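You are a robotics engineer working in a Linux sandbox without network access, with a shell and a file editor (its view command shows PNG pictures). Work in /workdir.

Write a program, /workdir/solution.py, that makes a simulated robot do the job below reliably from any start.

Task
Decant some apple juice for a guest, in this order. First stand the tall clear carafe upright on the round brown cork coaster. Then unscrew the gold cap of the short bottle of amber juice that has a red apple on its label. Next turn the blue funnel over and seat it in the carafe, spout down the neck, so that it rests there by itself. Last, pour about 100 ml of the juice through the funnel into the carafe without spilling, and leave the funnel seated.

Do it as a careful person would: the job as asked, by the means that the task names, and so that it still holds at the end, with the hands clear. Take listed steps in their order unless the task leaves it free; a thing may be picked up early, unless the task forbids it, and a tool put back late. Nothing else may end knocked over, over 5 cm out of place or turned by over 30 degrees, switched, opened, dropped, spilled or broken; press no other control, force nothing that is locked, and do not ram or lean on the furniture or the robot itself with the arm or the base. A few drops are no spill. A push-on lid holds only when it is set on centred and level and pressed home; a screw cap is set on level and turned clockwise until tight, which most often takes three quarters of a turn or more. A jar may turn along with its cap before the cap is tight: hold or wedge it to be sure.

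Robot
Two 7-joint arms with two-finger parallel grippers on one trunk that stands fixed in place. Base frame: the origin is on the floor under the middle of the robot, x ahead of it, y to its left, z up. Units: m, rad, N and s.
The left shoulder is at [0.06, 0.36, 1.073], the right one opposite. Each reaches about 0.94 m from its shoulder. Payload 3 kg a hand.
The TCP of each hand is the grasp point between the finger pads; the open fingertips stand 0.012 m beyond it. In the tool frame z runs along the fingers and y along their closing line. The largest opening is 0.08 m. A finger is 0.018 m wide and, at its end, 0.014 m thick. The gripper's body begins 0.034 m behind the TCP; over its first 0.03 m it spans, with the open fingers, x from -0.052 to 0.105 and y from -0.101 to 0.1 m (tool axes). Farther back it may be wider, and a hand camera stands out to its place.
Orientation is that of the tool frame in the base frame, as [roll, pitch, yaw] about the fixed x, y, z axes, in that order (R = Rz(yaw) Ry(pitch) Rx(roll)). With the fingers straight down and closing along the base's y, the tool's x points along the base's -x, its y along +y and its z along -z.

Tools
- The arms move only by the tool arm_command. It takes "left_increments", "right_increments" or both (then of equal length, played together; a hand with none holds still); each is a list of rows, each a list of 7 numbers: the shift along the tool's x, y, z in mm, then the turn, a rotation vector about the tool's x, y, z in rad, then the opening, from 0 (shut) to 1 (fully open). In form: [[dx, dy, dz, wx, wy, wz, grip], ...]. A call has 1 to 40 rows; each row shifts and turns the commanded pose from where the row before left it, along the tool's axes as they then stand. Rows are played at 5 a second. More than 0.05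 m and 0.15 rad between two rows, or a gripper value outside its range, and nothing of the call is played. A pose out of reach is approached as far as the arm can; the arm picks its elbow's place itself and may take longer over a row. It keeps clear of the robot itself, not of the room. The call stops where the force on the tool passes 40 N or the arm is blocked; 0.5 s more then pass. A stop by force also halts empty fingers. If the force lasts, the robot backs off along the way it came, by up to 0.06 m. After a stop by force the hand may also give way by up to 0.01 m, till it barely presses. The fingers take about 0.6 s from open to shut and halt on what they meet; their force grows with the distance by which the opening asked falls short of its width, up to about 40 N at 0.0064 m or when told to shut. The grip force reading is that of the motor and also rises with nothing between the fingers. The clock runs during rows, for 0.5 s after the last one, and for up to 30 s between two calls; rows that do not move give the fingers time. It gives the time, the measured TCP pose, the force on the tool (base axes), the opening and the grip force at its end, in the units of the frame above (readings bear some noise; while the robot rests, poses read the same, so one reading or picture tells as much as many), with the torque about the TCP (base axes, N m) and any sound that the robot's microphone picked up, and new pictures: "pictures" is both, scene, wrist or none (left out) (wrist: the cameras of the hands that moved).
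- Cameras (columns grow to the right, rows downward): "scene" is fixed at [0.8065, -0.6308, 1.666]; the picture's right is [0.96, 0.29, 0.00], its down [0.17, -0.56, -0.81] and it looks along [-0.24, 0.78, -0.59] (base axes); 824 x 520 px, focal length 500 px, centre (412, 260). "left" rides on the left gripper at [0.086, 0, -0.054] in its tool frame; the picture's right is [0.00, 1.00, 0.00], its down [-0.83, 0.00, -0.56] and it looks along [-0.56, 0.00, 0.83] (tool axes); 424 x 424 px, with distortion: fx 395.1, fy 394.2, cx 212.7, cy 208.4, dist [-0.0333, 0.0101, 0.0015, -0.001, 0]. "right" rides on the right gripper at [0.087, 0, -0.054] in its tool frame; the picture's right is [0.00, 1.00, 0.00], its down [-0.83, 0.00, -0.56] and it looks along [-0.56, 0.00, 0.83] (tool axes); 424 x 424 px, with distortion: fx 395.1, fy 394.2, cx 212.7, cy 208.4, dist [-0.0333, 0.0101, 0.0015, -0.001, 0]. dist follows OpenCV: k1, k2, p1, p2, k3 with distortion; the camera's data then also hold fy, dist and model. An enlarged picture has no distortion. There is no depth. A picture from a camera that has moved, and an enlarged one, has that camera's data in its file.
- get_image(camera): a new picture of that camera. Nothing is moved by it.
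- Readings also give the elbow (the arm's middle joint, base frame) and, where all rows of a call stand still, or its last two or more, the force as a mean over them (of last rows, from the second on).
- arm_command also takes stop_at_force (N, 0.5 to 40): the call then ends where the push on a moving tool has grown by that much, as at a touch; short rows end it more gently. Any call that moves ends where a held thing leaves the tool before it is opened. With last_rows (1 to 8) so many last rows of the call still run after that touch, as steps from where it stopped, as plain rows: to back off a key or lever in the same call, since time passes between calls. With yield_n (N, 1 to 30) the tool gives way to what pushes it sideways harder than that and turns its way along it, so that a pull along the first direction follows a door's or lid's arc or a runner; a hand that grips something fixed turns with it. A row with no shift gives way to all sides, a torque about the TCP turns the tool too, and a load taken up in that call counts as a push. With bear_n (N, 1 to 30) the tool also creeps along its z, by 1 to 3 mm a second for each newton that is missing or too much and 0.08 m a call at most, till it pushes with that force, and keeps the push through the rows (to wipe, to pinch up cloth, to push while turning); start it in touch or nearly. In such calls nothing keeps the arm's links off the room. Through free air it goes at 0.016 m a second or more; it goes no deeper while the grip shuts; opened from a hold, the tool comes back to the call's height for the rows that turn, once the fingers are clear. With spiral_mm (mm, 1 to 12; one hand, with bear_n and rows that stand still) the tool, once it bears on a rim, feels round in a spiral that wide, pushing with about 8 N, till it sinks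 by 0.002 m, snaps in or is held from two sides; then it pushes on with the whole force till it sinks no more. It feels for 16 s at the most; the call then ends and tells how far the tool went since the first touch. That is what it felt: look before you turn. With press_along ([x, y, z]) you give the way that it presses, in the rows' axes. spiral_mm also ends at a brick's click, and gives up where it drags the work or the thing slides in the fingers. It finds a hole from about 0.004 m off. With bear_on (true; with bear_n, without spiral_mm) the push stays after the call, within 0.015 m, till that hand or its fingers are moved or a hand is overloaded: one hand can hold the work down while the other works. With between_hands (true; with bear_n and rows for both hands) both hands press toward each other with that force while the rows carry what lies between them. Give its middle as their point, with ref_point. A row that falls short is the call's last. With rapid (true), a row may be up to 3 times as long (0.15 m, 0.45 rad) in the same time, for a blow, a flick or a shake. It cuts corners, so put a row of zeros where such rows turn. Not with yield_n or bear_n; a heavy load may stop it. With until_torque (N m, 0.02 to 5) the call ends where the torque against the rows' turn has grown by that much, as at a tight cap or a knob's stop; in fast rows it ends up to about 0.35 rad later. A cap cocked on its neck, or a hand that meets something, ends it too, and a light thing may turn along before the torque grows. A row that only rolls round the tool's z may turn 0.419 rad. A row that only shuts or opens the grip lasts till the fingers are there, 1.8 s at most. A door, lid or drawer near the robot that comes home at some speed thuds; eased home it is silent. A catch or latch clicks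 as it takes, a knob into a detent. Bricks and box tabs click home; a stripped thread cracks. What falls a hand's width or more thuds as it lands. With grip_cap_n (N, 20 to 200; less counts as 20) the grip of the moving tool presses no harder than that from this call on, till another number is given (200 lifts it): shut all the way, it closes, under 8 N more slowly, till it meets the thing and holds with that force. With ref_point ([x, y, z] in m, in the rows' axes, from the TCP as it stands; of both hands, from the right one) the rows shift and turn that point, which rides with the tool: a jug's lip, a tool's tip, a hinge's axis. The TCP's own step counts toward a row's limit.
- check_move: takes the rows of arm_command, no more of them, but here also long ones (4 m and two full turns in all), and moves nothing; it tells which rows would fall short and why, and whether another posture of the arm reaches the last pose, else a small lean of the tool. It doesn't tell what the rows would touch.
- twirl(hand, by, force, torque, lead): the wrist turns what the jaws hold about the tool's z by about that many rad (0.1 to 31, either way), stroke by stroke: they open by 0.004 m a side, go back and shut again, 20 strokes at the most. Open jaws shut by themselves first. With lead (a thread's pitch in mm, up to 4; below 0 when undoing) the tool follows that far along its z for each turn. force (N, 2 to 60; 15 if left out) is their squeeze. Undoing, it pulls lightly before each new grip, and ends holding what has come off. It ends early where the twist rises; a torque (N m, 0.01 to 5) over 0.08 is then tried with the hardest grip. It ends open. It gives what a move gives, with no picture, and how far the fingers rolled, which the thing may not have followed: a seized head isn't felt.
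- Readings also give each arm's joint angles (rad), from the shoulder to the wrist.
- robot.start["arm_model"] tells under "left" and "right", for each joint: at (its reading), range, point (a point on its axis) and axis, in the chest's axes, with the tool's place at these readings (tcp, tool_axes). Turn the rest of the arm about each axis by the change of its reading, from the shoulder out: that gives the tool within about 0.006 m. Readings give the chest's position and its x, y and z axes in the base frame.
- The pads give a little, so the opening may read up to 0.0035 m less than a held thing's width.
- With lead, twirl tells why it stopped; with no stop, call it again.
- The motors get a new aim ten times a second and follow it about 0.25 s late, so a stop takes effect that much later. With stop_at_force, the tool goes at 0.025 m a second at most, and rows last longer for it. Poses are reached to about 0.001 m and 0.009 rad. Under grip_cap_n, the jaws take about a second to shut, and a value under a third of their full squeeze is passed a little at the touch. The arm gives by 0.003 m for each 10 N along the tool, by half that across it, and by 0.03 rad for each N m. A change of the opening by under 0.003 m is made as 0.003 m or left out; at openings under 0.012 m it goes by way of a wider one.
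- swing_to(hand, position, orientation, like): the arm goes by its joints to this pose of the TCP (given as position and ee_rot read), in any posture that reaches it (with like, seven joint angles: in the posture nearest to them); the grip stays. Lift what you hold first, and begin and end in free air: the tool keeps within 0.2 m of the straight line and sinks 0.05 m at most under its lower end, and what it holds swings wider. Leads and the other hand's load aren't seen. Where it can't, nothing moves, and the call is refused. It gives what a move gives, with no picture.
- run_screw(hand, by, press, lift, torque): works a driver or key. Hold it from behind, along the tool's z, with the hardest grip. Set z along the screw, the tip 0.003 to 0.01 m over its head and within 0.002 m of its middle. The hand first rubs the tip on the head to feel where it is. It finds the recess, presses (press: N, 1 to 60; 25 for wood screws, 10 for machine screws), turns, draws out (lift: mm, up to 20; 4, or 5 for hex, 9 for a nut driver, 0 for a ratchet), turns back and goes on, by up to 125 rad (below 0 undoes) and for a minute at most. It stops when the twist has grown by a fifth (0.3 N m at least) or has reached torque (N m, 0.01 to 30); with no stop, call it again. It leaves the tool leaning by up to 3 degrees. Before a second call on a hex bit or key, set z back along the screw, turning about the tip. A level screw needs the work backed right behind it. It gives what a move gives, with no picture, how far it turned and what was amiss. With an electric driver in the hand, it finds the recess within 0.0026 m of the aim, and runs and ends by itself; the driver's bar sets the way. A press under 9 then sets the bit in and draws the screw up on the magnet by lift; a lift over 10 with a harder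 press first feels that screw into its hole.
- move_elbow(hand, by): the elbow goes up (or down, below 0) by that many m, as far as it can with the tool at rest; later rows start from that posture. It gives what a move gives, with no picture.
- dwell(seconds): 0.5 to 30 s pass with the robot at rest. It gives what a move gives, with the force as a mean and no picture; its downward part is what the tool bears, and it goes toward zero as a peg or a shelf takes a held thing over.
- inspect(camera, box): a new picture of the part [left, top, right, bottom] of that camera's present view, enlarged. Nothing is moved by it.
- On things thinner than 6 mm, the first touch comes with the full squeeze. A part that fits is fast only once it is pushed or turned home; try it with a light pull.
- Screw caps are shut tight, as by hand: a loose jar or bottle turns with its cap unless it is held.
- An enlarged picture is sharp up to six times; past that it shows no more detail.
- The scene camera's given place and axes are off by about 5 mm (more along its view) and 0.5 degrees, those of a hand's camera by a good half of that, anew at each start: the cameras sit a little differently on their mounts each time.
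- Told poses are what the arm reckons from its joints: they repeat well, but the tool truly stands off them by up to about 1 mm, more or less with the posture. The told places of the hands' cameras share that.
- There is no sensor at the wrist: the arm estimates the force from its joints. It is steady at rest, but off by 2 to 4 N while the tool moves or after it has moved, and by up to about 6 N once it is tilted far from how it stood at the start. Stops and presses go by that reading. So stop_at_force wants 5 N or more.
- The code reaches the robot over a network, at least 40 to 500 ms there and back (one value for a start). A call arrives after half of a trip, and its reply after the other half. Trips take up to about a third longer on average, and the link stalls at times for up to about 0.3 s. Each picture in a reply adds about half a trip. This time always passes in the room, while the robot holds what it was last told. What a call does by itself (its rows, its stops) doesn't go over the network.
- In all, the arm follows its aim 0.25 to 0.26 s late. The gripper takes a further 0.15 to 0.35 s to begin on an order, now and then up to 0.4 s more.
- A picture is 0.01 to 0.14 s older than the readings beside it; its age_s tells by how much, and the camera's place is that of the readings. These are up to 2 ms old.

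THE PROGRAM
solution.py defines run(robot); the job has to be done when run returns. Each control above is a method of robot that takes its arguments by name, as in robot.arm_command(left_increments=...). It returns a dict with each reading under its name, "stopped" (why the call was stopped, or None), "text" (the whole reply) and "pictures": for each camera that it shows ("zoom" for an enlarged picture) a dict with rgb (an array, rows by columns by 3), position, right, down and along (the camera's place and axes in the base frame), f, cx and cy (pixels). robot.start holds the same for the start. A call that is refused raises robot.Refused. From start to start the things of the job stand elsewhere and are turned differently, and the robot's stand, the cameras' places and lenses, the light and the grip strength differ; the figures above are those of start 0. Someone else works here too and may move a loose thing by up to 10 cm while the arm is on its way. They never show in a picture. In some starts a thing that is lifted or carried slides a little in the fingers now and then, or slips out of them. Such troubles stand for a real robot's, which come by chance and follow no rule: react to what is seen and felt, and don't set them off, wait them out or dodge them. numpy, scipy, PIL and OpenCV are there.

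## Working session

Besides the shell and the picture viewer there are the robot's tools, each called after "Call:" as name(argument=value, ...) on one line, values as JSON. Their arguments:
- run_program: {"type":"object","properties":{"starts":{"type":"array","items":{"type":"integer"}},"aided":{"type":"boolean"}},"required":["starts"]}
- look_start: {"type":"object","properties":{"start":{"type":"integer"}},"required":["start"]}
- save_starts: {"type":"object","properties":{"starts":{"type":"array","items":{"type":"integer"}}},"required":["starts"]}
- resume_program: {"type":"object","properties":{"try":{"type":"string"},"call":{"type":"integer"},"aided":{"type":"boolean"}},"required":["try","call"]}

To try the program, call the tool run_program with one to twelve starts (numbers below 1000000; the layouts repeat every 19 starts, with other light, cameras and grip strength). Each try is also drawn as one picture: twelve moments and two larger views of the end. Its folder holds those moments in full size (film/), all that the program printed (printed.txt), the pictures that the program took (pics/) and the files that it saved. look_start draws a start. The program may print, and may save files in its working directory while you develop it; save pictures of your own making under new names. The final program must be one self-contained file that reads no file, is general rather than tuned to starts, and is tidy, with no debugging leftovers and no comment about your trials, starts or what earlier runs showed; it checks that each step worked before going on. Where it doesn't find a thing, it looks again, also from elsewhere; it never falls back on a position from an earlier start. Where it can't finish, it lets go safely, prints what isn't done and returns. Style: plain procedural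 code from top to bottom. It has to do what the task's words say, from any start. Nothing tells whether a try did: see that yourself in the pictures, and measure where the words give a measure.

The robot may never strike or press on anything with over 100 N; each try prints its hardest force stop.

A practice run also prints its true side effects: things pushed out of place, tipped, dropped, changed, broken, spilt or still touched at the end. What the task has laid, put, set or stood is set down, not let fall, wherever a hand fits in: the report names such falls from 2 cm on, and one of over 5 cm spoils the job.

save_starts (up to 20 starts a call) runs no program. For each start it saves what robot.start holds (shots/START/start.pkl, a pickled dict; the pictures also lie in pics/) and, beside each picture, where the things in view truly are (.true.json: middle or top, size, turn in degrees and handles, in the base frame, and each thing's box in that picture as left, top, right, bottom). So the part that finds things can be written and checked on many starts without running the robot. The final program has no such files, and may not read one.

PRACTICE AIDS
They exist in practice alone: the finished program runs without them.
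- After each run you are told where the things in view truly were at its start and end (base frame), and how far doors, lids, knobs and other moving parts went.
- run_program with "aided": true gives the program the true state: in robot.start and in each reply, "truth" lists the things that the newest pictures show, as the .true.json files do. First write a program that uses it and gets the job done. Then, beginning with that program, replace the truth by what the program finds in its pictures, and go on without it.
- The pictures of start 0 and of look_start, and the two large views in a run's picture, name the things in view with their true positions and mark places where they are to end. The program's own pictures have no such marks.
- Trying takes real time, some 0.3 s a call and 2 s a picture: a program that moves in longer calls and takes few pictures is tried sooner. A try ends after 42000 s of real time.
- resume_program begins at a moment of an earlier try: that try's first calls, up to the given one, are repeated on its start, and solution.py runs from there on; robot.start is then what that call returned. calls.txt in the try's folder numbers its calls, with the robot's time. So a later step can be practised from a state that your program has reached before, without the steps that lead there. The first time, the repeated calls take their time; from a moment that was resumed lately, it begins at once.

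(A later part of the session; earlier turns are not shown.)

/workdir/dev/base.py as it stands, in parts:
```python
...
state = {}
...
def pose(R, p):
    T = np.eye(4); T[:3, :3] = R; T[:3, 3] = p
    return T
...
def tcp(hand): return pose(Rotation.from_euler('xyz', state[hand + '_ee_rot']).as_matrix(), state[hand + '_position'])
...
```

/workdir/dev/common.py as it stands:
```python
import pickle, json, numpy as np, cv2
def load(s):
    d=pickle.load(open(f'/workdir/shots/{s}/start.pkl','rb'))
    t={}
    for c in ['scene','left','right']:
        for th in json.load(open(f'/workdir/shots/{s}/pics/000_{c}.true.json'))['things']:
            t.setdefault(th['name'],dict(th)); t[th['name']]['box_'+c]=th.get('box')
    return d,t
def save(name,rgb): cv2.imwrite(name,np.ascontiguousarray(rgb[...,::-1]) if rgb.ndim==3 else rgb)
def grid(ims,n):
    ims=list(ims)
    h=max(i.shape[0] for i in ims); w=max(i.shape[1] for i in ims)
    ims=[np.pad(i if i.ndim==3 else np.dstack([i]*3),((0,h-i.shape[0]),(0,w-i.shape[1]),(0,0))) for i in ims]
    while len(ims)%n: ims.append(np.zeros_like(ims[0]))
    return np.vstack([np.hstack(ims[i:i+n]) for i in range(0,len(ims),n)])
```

```bash
cd /workdir/dev; python3 - <<'E'
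from common import *
import glob
fs=sorted(glob.glob('../runs/010*/pics/*.png'))
ims=[]
for f in fs:
    if 'scene' in f or int(f.split('/')[-1][:3])<100: continue
    im=cv2.imread(f)
    if im.shape[1]>500: im=cv2.resize(im[:,152:672],(424,424))
    cv2.putText(im,f.split('/')[-1][:-4],(5,18),0,0.6,(0,0,255),2); ims.append(cv2.resize(im,(320,320),interpolation=cv2.INTER_AREA))
cv2.imwrite('m.png',grid(ims[-20:],5))
E
```

```text
(no output)
```

View /workdir/dev/m.png

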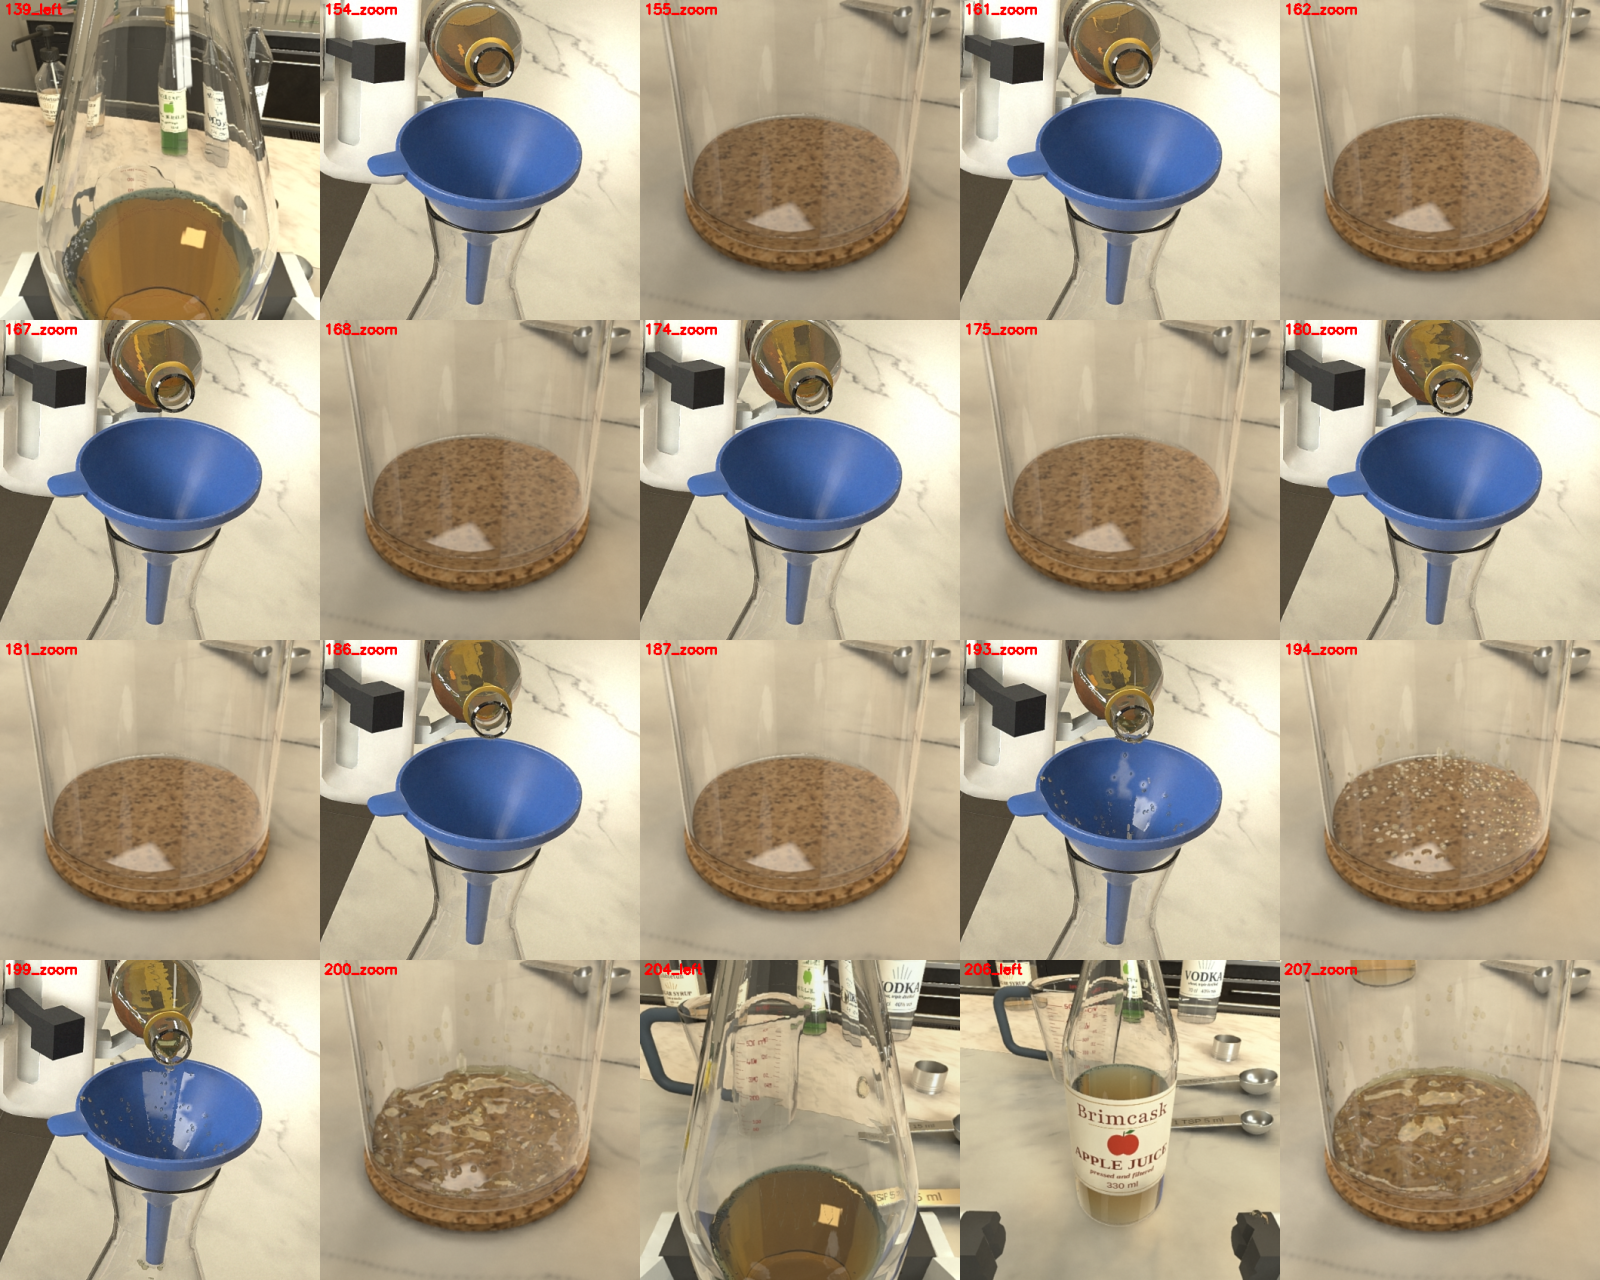

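```bash
cd /workdir/dev; python3 - <<'E'
from common import *
import glob
fs=sorted(glob.glob('../runs/007*/pics/*.png'))
ims=[]
for f in fs:
    if 'scene' in f or int(f.split('/')[-1][:3])<60: continue
    im=cv2.imread(f)
    cv2.putText(im,f.split('/')[-1][:-4],(5,18),0,0.6,(0,0,255),2); ims.append(cv2.resize(im,(300,300),interpolation=cv2.INTER_AREA))
cv2.imwrite('m.png',grid(ims[-8:],4))
E
```

```text
(no output)
```

View /workdir/dev/m.png

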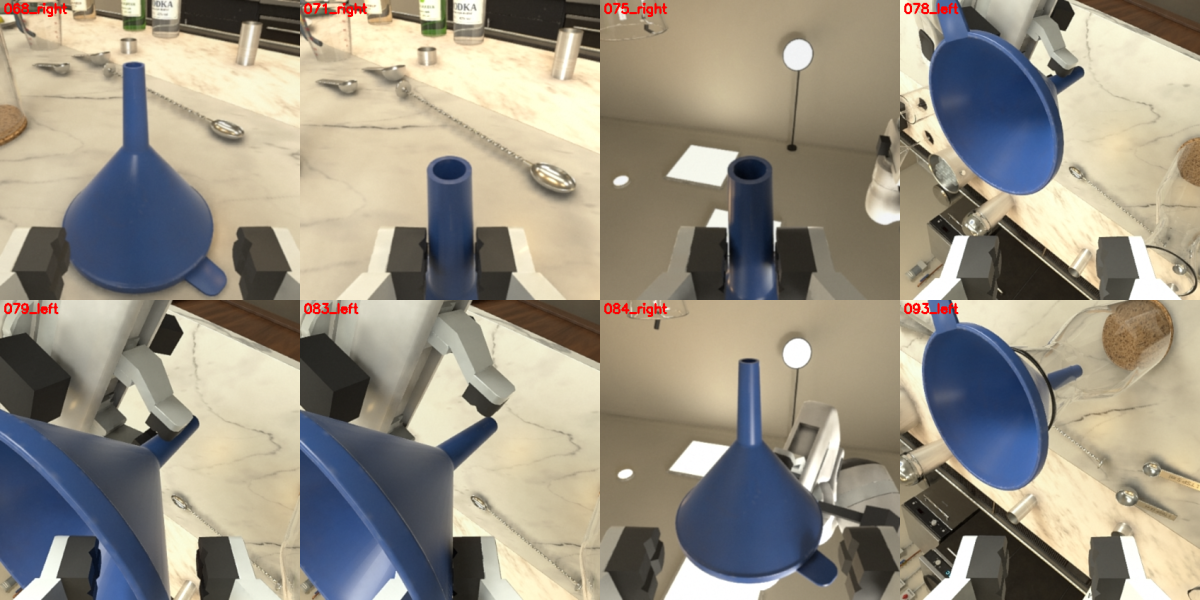

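Call:
save_starts(starts=[19,20,21,22,23,24,25,26,27,28,29,30,31,32,33,34,35,36,37])

```text
shots/19: start.pkl, pics/000_scene.true.json, pics/000_right.true.json, pics/000_left.true.json
shots/20: start.pkl, pics/000_scene.true.json, pics/000_right.true.json, pics/000_left.true.json
shots/21: start.pkl, pics/000_scene.true.json, pics/000_right.true.json, pics/000_left.true.json
shots/22: start.pkl, pics/000_scene.true.json, pics/000_right.true.json, pics/000_left.true.json
shots/23: start.pkl, pics/000_scene.true.json, pics/000_right.true.json, pics/000_left.true.json
shots/24: start.pkl, pics/000_scene.true.json, pics/000_right.true.json, pics/000_left.true.json
shots/25: start.pkl, pics/000_scene.true.json, pics/000_right.true.json, pics/000_left.true.json
shots/26: start.pkl, pics/000_scene.true.json, pics/000_right.true.json, pics/000_left.true.json
shots/27: start.pkl, pics/000_scene.true.json, pics/000_right.true.json, pics/000_left.true.json
shots/28: start.pkl, pics/000_scene.true.json, pics/000_right.true.json, pics/000_left.true.json
shots/29: start.pkl, pics/000_scene.true.json, pics/000_right.true.json, pics/000_left.true.json
shots/30: start.pkl, pics/000_scene.true.json, pics/000_right.true.json, pics/000_left.true.json
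shots/31: start.pkl, pics/000_scene.true.json, pics/000_right.true.json, pics/000_left.true.json
shots/32: start.pkl, pics/000_scene.true.json, pics/000_right.true.json, pics/000_left.true.json
shots/33: start.pkl, pics/000_scene.true.json, pics/000_right.true.json, pics/000_left.true.json
shots/34: start.pkl, pics/000_scene.true.json, pics/000_right.true.json, pics/000_left.true.json
shots/35: start.pkl, pics/000_scene.true.json, pics/000_right.true.json, pics/000_left.true.json
shots/36: start.pkl, pics/000_scene.true.json, pics/000_right.true.json, pics/000_left.true.json
shots/37: start.pkl, pics/000_scene.true.json, pics/000_right.true.json, pics/000_left.true.json
```

```bash
cd /workdir/dev; cat > fing.py <<'E'
from common import *
from scipy.ndimage import shift as sh
# align the finger regions of all start pictures and average them
def g(im): return cv2.GaussianBlur(np.log(im.astype(np.float32).mean(2)+10),(0,0),1)
ims=[(s,c,load(s)[0]) for s in range(38) for c in ('left','right')]
for s in range(19):
    a,b=load(s)[1],load(s+19)[1]
    if any(a[k]['centre']!=b[k]['centre'] for k in a if k in b): print('differs',s)
def edges(im):
    x=g(im); return np.hypot(cv2.Sobel(x,cv2.CV_32F,1,0),cv2.Sobel(x,cv2.CV_32F,0,1))
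out=[]
for side,(x0,x1) in enumerate([(15,62),(365,412)]):
    ref=edges(ims[0][2]['pictures']['left']['rgb'])[324:400,x0:x1]
    S=[];acc=0
    for s,c,d in ims:
        im=d['pictures'][c]['rgb']; E=np.pad(edges(im),30)
        m=cv2.matchTemplate(E[324+5:400+55,x0+5:x1+55],ref,cv2.TM_CCOEFF_NORMED); j=np.unravel_index(m.argmax(),m.shape); S.append((j[1]-25,j[0]-25,m.max()))
    S=np.array(S); print(side,'mean L',S[::2].mean(0),'R',S[1::2].mean(0),'sd',S.std(0),'min',S.min(0),'max',S.max(0))
    mu=S[:,:2].mean(0)
    acc=np.median([sh(d['pictures'][c]['rgb'].astype(float),(mu[1]-v[1],mu[0]-v[0],0),order=1,mode='nearest') for (s,c,d),v in zip(ims,S)],0)
    out.append(acc.astype(np.uint8)); np.save(f'fing{side}.npy',acc)
a=np.hstack([out[0][310:424,0:90],out[1][310:424,334:424]])
save('m.png',cv2.resize(a,None,fx=6,fy=6,interpolation=cv2.INTER_CUBIC))
E
python3 fing.py
```

```text
0 mean L [ 2.71052632 -8.76315789  0.88659928] R [  4.42105263 -10.07894737   0.88316005] sd [7.8912602  7.00425276 0.06444921] min [-12.         -25.           0.68587679] max [24.  5.  1.]
1 mean L [  0.71052632 -10.23684211   0.88565262] R [  2.84210526 -11.97368421   0.87658208] sd [8.84307443 6.91219165 0.09764395] min [-18.         -25.           0.21261302] max [22.  3.  1.]
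```

View /workdir/dev/m.png

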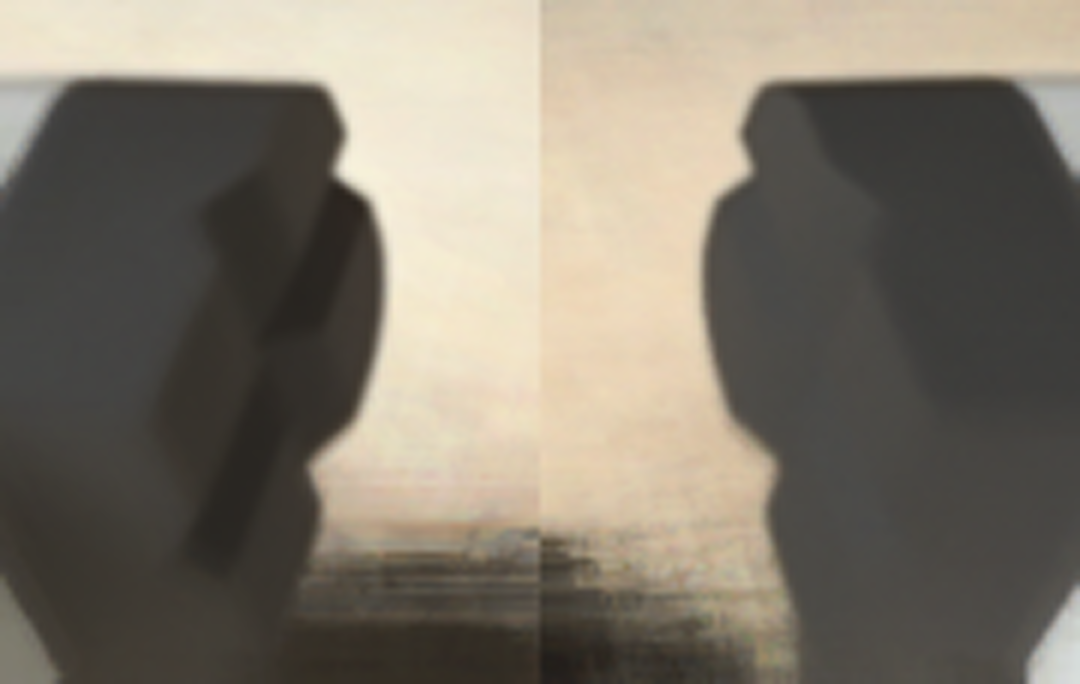

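```bash
cd /workdir/dev; cat > fing2.py <<'E'
from common import *
exec(open('base.py').read())
pts=[(90,80),(160,81),(230,82),(300,84),(334,105),(345,133),(368,203),(381,240),(385,285),(380,335),(368,385),(356,417)]
ptr=[(995,77),(925,79),(855,81),(785,83),(752,105),(742,133),(718,200),(705,240),(701,285),(706,335),(717,385),(730,417)]
Cs=[]
for s in range(38):
    d,_=load(s); state.update(d)
    for c in ('left','right'):
        p=d['pictures'][c]; Cs.append(np.linalg.inv(tcp(c))@pose(np.array([p['right'],p['down'],p['along']]).T,p['position']))
C=np.mean(Cs,0); print(C.round(4), np.std(Cs,0).max())
K=np.array([[395.1,0,212.7],[0,394.2,208.4],[0,0,1]]);D=np.array([-0.0333,0.0101,0.0015,-0.001,0])
for a,b in zip(pts,ptr):
    o=[]
    for (u,v),x0 in ((a,0),(b,334-90)):
        n=cv2.undistortPoints(np.array([[[(u+.5)/6-.5+x0,(v+.5)/6-.5+310]]]),K,D)[0,0]
        r=C[:3,:3]@[*n,1]; o.append(C[:3,3]+r*(0.011-C[2,3])/r[2])
    print((np.array(o)*1000).round(1).tolist())
E
python3 fing2.py
```

```text
[[-2.000e-04 -8.270e-01 -5.622e-01  8.630e-02]
 [ 1.000e+00 -2.000e-04  0.000e+00 -0.000e+00]
 [-1.000e-04 -5.622e-01  8.270e-01 -5.360e-02]
 [ 0.000e+00  0.000e+00  0.000e+00  1.000e+00]] 0.0012145812921954867
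[[8.0, -49.3, 11.0], [8.1, 49.0, 11.0]]
[[8.0, -46.3, 11.0], [8.0, 46.1, 11.0]]
[[7.9, -43.4, 11.0], [7.9, 43.2, 11.0]]
[[7.8, -40.5, 11.0], [7.8, 40.2, 11.0]]
[[6.5, -39.4, 11.0], [6.4, 39.2, 11.0]]
[[4.7, -39.4, 11.0], [4.6, 39.2, 11.0]]
[[0.0, -39.4, 11.0], [0.1, 39.1, 11.0]]
[[-2.6, -39.4, 11.0], [-2.7, 39.2, 11.0]]
[[-5.8, -39.9, 11.0], [-5.9, 39.7, 11.0]]
[[-9.5, -41.0, 11.0], [-9.7, 40.7, 11.0]]
[[-13.5, -42.4, 11.0], [-13.6, 42.1, 11.0]]
[[-16.0, -43.5, 11.0], [-16.2, 43.3, 11.0]]
```

```bash
cd /workdir; ls; ls dev; cat dev/common.py; cat dev/base.py; cat dev/plan.py
```

```text
dev
pics
runs
shots
solution.py
start0
base.py
common.py
e1.py
e2.py
e3.py
e4.py
fing.py
fing0.npy
fing1.npy
fing2.py
m.png
mont.py
plan.py
prof.py
r1.py
r2.py
sc0.png
sc12.png
sc16.png
sc4.png
sc8.png
steps0.py
steps1.py
steps2.py
steps3.py
steps3a.py
w.png
z.png
import pickle, json, numpy as np, cv2
def load(s):
    d=pickle.load(open(f'/workdir/shots/{s}/start.pkl','rb'))
    t={}
    for c in ['scene','left','right']:
        for th in json.load(open(f'/workdir/shots/{s}/pics/000_{c}.true.json'))['things']:
            t.setdefault(th['name'],dict(th)); t[th['name']]['box_'+c]=th.get('box')
    return d,t
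def save(name,rgb): cv2.imwrite(name,np.ascontiguousarray(rgb[...,::-1]) if rgb.ndim==3 else rgb)
def grid(ims,n):
    ims=list(ims)
    h=max(i.shape[0] for i in ims); w=max(i.shape[1] for i in ims)
    ims=[np.pad(i if i.ndim==3 else np.dstack([i]*3),((0,h-i.shape[0]),(0,w-i.shape[1]),(0,0))) for i in ims]
    while len(ims)%n: ims.append(np.zeros_like(ims[0]))
    return np.vstack([np.hstack(ims[i:i+n]) for i in range(0,len(ims),n)])
import numpy as np, cv2, pickle, warnings
warnings.simplefilter("ignore")
from scipy.spatial.transform import Rotation
UP = np.array([0.0, 0.0, 1.0])
state = {}
grip = {'left': 1.0, 'right': 1.0}
LOG = []

def pose(R, p):
    T = np.eye(4); T[:3, :3] = R; T[:3, 3] = p
    return T
def turn(v): return Rotation.from_rotvec(v).as_matrix()
def shifted(T, d): return pose(T[:3, :3], T[:3, 3] + d)
def backed(T, d): return shifted(T, -d * T[:3, 2])
def tcp(hand): return pose(Rotation.from_euler('xyz', state[hand + '_ee_rot']).as_matrix(), state[hand + '_position'])
def joints(hand): return np.array(state[hand + '_joint angles'])
def aim(p, yaw, pitch=0.0, roll=0.0):
    z = np.array([np.cos(pitch) * np.cos(yaw), np.cos(pitch) * np.sin(yaw), -np.sin(pitch)])
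    y = np.array([np.sin(yaw), -np.cos(yaw), 0.0])
    return pose(np.column_stack([np.cross(y, z), y, z]) @ turn(roll * UP), p)

def chain(hand, Q):
    m = state['arm_model'][hand]
    n = len(Q)
    R = np.tile(np.array(state['chest axes']).T, (n, 1, 1)); t = np.tile(state['chest position'], (n, 1)).astype(float)
    Rs, ts, P, A = [], [], [], []
    for j in range(7):
        a = np.array(m['axis'][j]); a /= np.linalg.norm(a); p = np.array(m['point'][j])
        P.append(R @ p + t); A.append(R @ a)
        K = np.cross(np.eye(3), a); d = (Q[:, j] - m['at'][j])[:, None, None]
        R = R @ (np.eye(3) + np.sin(d) * K + (1 - np.cos(d)) * (K @ K))
        t = P[-1] - R @ p
        Rs.append(R); ts.append(t)
    T = np.tile(np.eye(4), (n, 1, 1))
    T[:, :3, :3] = R @ np.array(m['tool_axes']).T; T[:, :3, 3] = R @ np.array(m['tcp']) + t
    return T, np.stack(P, 1), np.stack(A, 1)

def solve(hand, goals, Q, steps, pull=0.0):
    lo, hi = np.array(state['arm_model'][hand]['range']).T
    for i in range(steps + 1):
        T, P, A = chain(hand, Q)
        e = np.concatenate([goals[..., :3, 3] - T[:, :3, 3], 0.3 * Rotation.from_matrix(goals[..., :3, :3] @ T[:, :3, :3].transpose(0, 2, 1)).as_rotvec()], 1)
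        if i == steps: break
        J = np.concatenate([np.cross(A, T[:, None, :3, 3] - P), 0.3 * A], 2)
        u = (2 * Q - lo - hi) / (hi - lo)
        g = -pull * u ** 3 if i < steps - 2 else 0 * u
        r = e - np.einsum('nji,nj->ni', J, g)
        dq = g + (J @ np.linalg.solve(J.transpose(0, 2, 1) @ J + 2e-4 * np.eye(6), r[..., None]))[..., 0]
        Q = np.clip(Q + dq / np.maximum(1, np.abs(dq).max(1, keepdims=True) / 0.4), lo, hi)
    return Q, np.linalg.norm(e, axis=1)

def between(A, B, step, arc):
    w = Rotation.from_matrix(A[:3, :3].T @ B[:3, :3]).as_rotvec(); d = B[:3, 3] - A[:3, 3]
    n = int(max(1, np.ceil(np.linalg.norm(d) / step), np.ceil(np.linalg.norm(w) / arc)))
    return [pose(A[:3, :3] @ turn(w * k / n), A[:3, 3] + d * k / n) for k in range(1, n + 1)]

def note(reply, what=''):
    state.update(reply)
    LOG.append((what, {k: v for k, v in reply.items() if k != 'pictures'}))
    extra = [l for l in reply['text'].split('\n') if not l.startswith(('left_', 'right_', 'chest', 'time_s', 'left joints', 'right joints', 'stopped'))]
    if extra or reply['stopped']: print('   >>', what, reply.get('time_s'), reply['stopped'], extra)
    return reply

def move(robot, hand, goals, step=0.03, arc=0.12, **kw):
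    T = tcp(hand); rows = []
    for G in goals:
        for N in between(T, G, step, arc):
            D = np.linalg.inv(T) @ N
            rows.append([*map(float, 1000 * D[:3, 3]), *map(float, Rotation.from_matrix(D[:3, :3]).as_rotvec()), grip[hand]]); T = N
    for i in range(0, len(rows), 40):
        r = note(robot.arm_command(**{hand + '_increments': rows[i:i + 40]}, **kw), 'move ' + hand)
        if r['stopped']: return False
    return True

def jaws(robot, hand, width, **kw):
    grip[hand] = float(np.clip(width / 0.08, 0, 1))
    note(robot.arm_command(**{hand + '_increments': [[0, 0, 0, 0, 0, 0, grip[hand]]] * 3}, **kw), 'jaws ' + hand)
    return state[hand + '_grip_width']

def swing(robot, hand, T, like=None):
    kw = {} if like is None else {'like': [float(v) for v in like]}
    note(robot.swing_to(hand=hand, position=T[:3, 3].tolist(), orientation=Rotation.from_matrix(T[:3, :3]).as_euler('xyz').tolist(), **kw), 'swing ' + hand)

def show(hand, what):
    print(what, hand, 't', state['time_s'], 'p', state[hand + '_position'], 'q', state[hand + '_joint angles'], 'F', state[hand + '_ft_force'], 'M', state[hand + '_torque'], 'w', state[hand + '_grip_width'], state[hand + '_gripper_force'])
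def truth(robot, cam='scene', say=True):
    r = robot.get_image(camera=cam)
    t = {x['name']: x for x in r['truth']}
    if say:
        for k, v in t.items():
            if say is True and k in ('carafe','coaster','funnel','apple juice bottle','apple juice bottle cap') or say is not True and any(s in k for s in say): print('      ', *[f'{a}={b}' for a, b in v.items() if a not in ('size','box')])
    return t
def best_q(hand, T, seed=0):
    rng=np.random.default_rng(seed)
    lo,hi=np.array(state['arm_model'][hand]['range']).T
    Q0=rng.uniform(lo,hi,(200,7)); Q0[:,:4]=joints(hand)[:4]
    Q,e=solve(hand,T,Q0,120,0.3)
    m=np.minimum(Q-lo,hi-Q).min(1)-1e3*np.maximum(0,e-1e-3)-0.05*np.abs(Q-joints(hand)).sum(1)
    print('best_q',np.round(Q[m.argmax()],2),e[m.argmax()])
    return Q[m.argmax()]
def zoom(robot,cam,P,sz):
    p=robot.get_image(camera=cam)['pictures'][cam] if cam!='scene' else SC[0]
    d=np.array(P)-p['position']; z=d@p['along']
    c=np.array([p['cx']+p['f']*(d@p['right'])/z,p['cy']+p['f']*(d@p['down'])/z]); h=p['f']*sz/z
    H,W=p['rgb'].shape[:2]
    try: return robot.inspect(camera=cam,box=[max(0,int(c[0]-h)),max(0,int(c[1]-h)),min(W,int(c[0]+h)),min(H,int(c[1]+h))])['pictures']['zoom']
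    except robot.Refused as e: print('refused',e)
SC=[]
def init(robot):
    state.update(robot.start)
    SC.append(robot.start['pictures']['scene'] if 'scene' in robot.start.get('pictures',{}) else robot.get_image(camera='scene')['pictures']['scene'])
COUNTER = 0.92
PROFILE = {  # (height, radius)
 'carafe': [(0, .049), (.113, .049), (.185, .026), (.205, .026), (.25, .037)],
 'coaster': [(0, .05), (.006, .05)],
 'bottle': [(0, .03), (.108, .03), (.163, .0155), (.196, .0155)],
 'funnel': [(0, .0575), (.008, .0575), (.075, .0085), (.125, .006)],
 'seated': [(0, .006), (.05, .0085), (.117, .0575), (.125, .0575)],
 'cap': [(0, .0155), (.02, .0155)],
}
HAND = np.array([(0, s * y, z, r) for s in (-1, 1) for y, z, r in [(.048, -.002, .015), (.053, -.024, .016), (.086, -.05, .022), (.02, -.06, .028), (.058, -.06, .028), (.075, -.09, .032), (.055, -.125, .035)]]
    + [(-.036, 0, -.055, .018), (-.036, 0, -.072, .018), (.093, 0, -.065, .022), (.06, 0, -.083, .014), (0, 0, -.095, .04), (0, 0, -.135, .048), (0, 0, -.19, .05), (0, 0, -.245, .05)])
ARM_R = np.array([.06, .056, .04, .06, .06, .08])
def field(name):
    img = np.full((400, 200), 255, np.uint8)
    prof = PROFILE[name]
    poly = [(0, prof[0][0])] + [(r, z) for z, r in prof] + [(0, prof[-1][0])]
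    cv2.fillPoly(img, [np.int32(np.round((np.array(poly) + [0, .2]) / .002))], 0)
    return cv2.distanceTransform(img, cv2.DIST_L2, 0) * .002
FIELD = {n: field(n) for n in PROFILE}
def spheres(T, P, A, load=()):
    own = np.vstack([HAND, np.reshape(load, (-1, 4))])
    W = P[:, 5]
    fore = A[:, 4] * np.sign(np.sum(A[:, 4] * (P[:, 3] - W), 1, keepdims=True))
    arm = np.stack([W, W + .075 * A[:, 5], W + .075 * A[:, 5] + .1 * fore, W + .03 * A[:, 5] + .19 * fore, W + .29 * fore, P[:, 3]], 1)
    return np.concatenate([own[:, :3] @ T[:, :3, :3].transpose(0, 2, 1) + T[:, None, :3, 3], arm], 1), np.concatenate([own[:, 3], ARM_R])
def gap(C, r, things):
    g = np.full(C.shape[:-1], 1.0)
    for name, p in things.items():
        d = C - p
        g = np.minimum(g, FIELD[name][np.clip((d[..., 2] + .201) / .002, 0, 399).astype(int), np.clip(np.hypot(d[..., 0], d[..., 1]) / .002, 0, 199).astype(int)])
    return (g - r).min(-1)
OTHER = {'left': 'right', 'right': 'left'}
def rate(hand, routes, things, load=(), laden=(0, 99), fresh=True, other=True):
    routes = np.array(routes); n = len(routes)
    lo, hi = np.array(state['arm_model'][hand]['range']).T
    lo = np.maximum(lo, [-9, -9, -9, .5, -9, -9, -9])
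    if fresh:
        seeds = np.array([[a, .2, -a, 1.9, b, c, d] for a in (-.6, .6) for b, c in ((-2, .8), (0, 1.2), (2, .8)) for d in (-2.3, .3)])
        first, back = np.unique(routes[:, 0].round(4), axis=0, return_inverse=True)
        Q, e = solve(hand, np.repeat(first, len(seeds), 0), np.tile(seeds, (len(first), 1)), 60, .3)
        Q = Q.reshape(len(first), -1, 7)
        twin = np.triu(np.abs(Q[:, :, None] - Q[:, None]).max(3) < .3, 1).any(1)
        which, k = np.nonzero(((e.reshape(len(first), -1) < .002) & ~twin)[back.ravel()])
        Q = Q[back.ravel()[which], k]
    else:
        which, Q = np.arange(n), np.tile(joints(hand), (n, 1))
    score = np.full(n, -9.0); start = np.zeros((n, 7)); parts = np.zeros((n, 5))
    OC, Or = spheres(*chain(OTHER[hand], joints(OTHER[hand])[None]))
    Q0, S = Q, np.full((len(Q), 5), 1.5)
    for m in range(1, routes.shape[1]):
        a, b = routes[:, m - 1], routes[:, m]
        w = Rotation.from_matrix(a[:, :3, :3].transpose(0, 2, 1) @ b[:, :3, :3]).as_rotvec(); d = b[:, :3, 3] - a[:, :3, 3]
        steps = int(max(1, np.ceil(np.linalg.norm(d, axis=1).max() / .03), np.ceil(np.linalg.norm(w, axis=1).max() / .15)))
        for i in range(1, steps + 1):
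            if not len(Q): return score, start, parts
            G = a[which]; G[:, :3, 3] += d[which] * i / steps; G[:, :3, :3] = G[:, :3, :3] @ turn(w[which] * i / steps)
            N, e = solve(hand, G, Q, 2)
            C, r = spheres(*chain(hand, N), load if laden[0] < m <= laden[1] else ())
            low = np.delete(C[..., 2] - r, np.s_[len(HAND):len(r) - len(ARM_R)], 1).min(1) - COUNTER
            apart = (np.sqrt(np.maximum(0, (C ** 2).sum(2)[..., None] + (OC[0] ** 2).sum(1) - 2 * C @ OC[0].T)) - Or - r[:, None]).min((1, 2)) if other else 1 + 0 * e
            S = np.minimum(S, np.column_stack([np.minimum(N - lo, hi - N).min(1) / .3, gap(C, r, things) / .03, low / .02, apart / .04, np.minimum(2 - e / .002, (.55 - np.abs(N - Q).max(1)) / .25)]))
            keep = S.min(1) > 0
            Q, Q0, S, which = N[keep], Q0[keep], S[keep], which[keep]
    total = np.minimum(S.min(1), 1) + .1 * S.mean(1) - .01 * np.abs(Q0 - joints(hand)).sum(1)
    for i in np.argsort(total):
        score[which[i]], start[which[i]], parts[which[i]] = total[i], Q0[i], S[i]
    return score, start, parts
HOVER = 1.38
def above(T, z=HOVER): return shifted(T, max(0, z - T[2, 3]) * UP)
def load_of(name, grasp, foot):
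    z, r = np.array(PROFILE[name]).T
    h = np.linspace(z[0] + .01, z[-1] - .01, 7)
    return np.column_stack([(foot + h[:, None] * UP - grasp[:3, 3]) @ grasp[:3, :3], np.interp(h, z, r)])
def without(things, *names): return {k: v for k, v in things.items() if k not in names}
```

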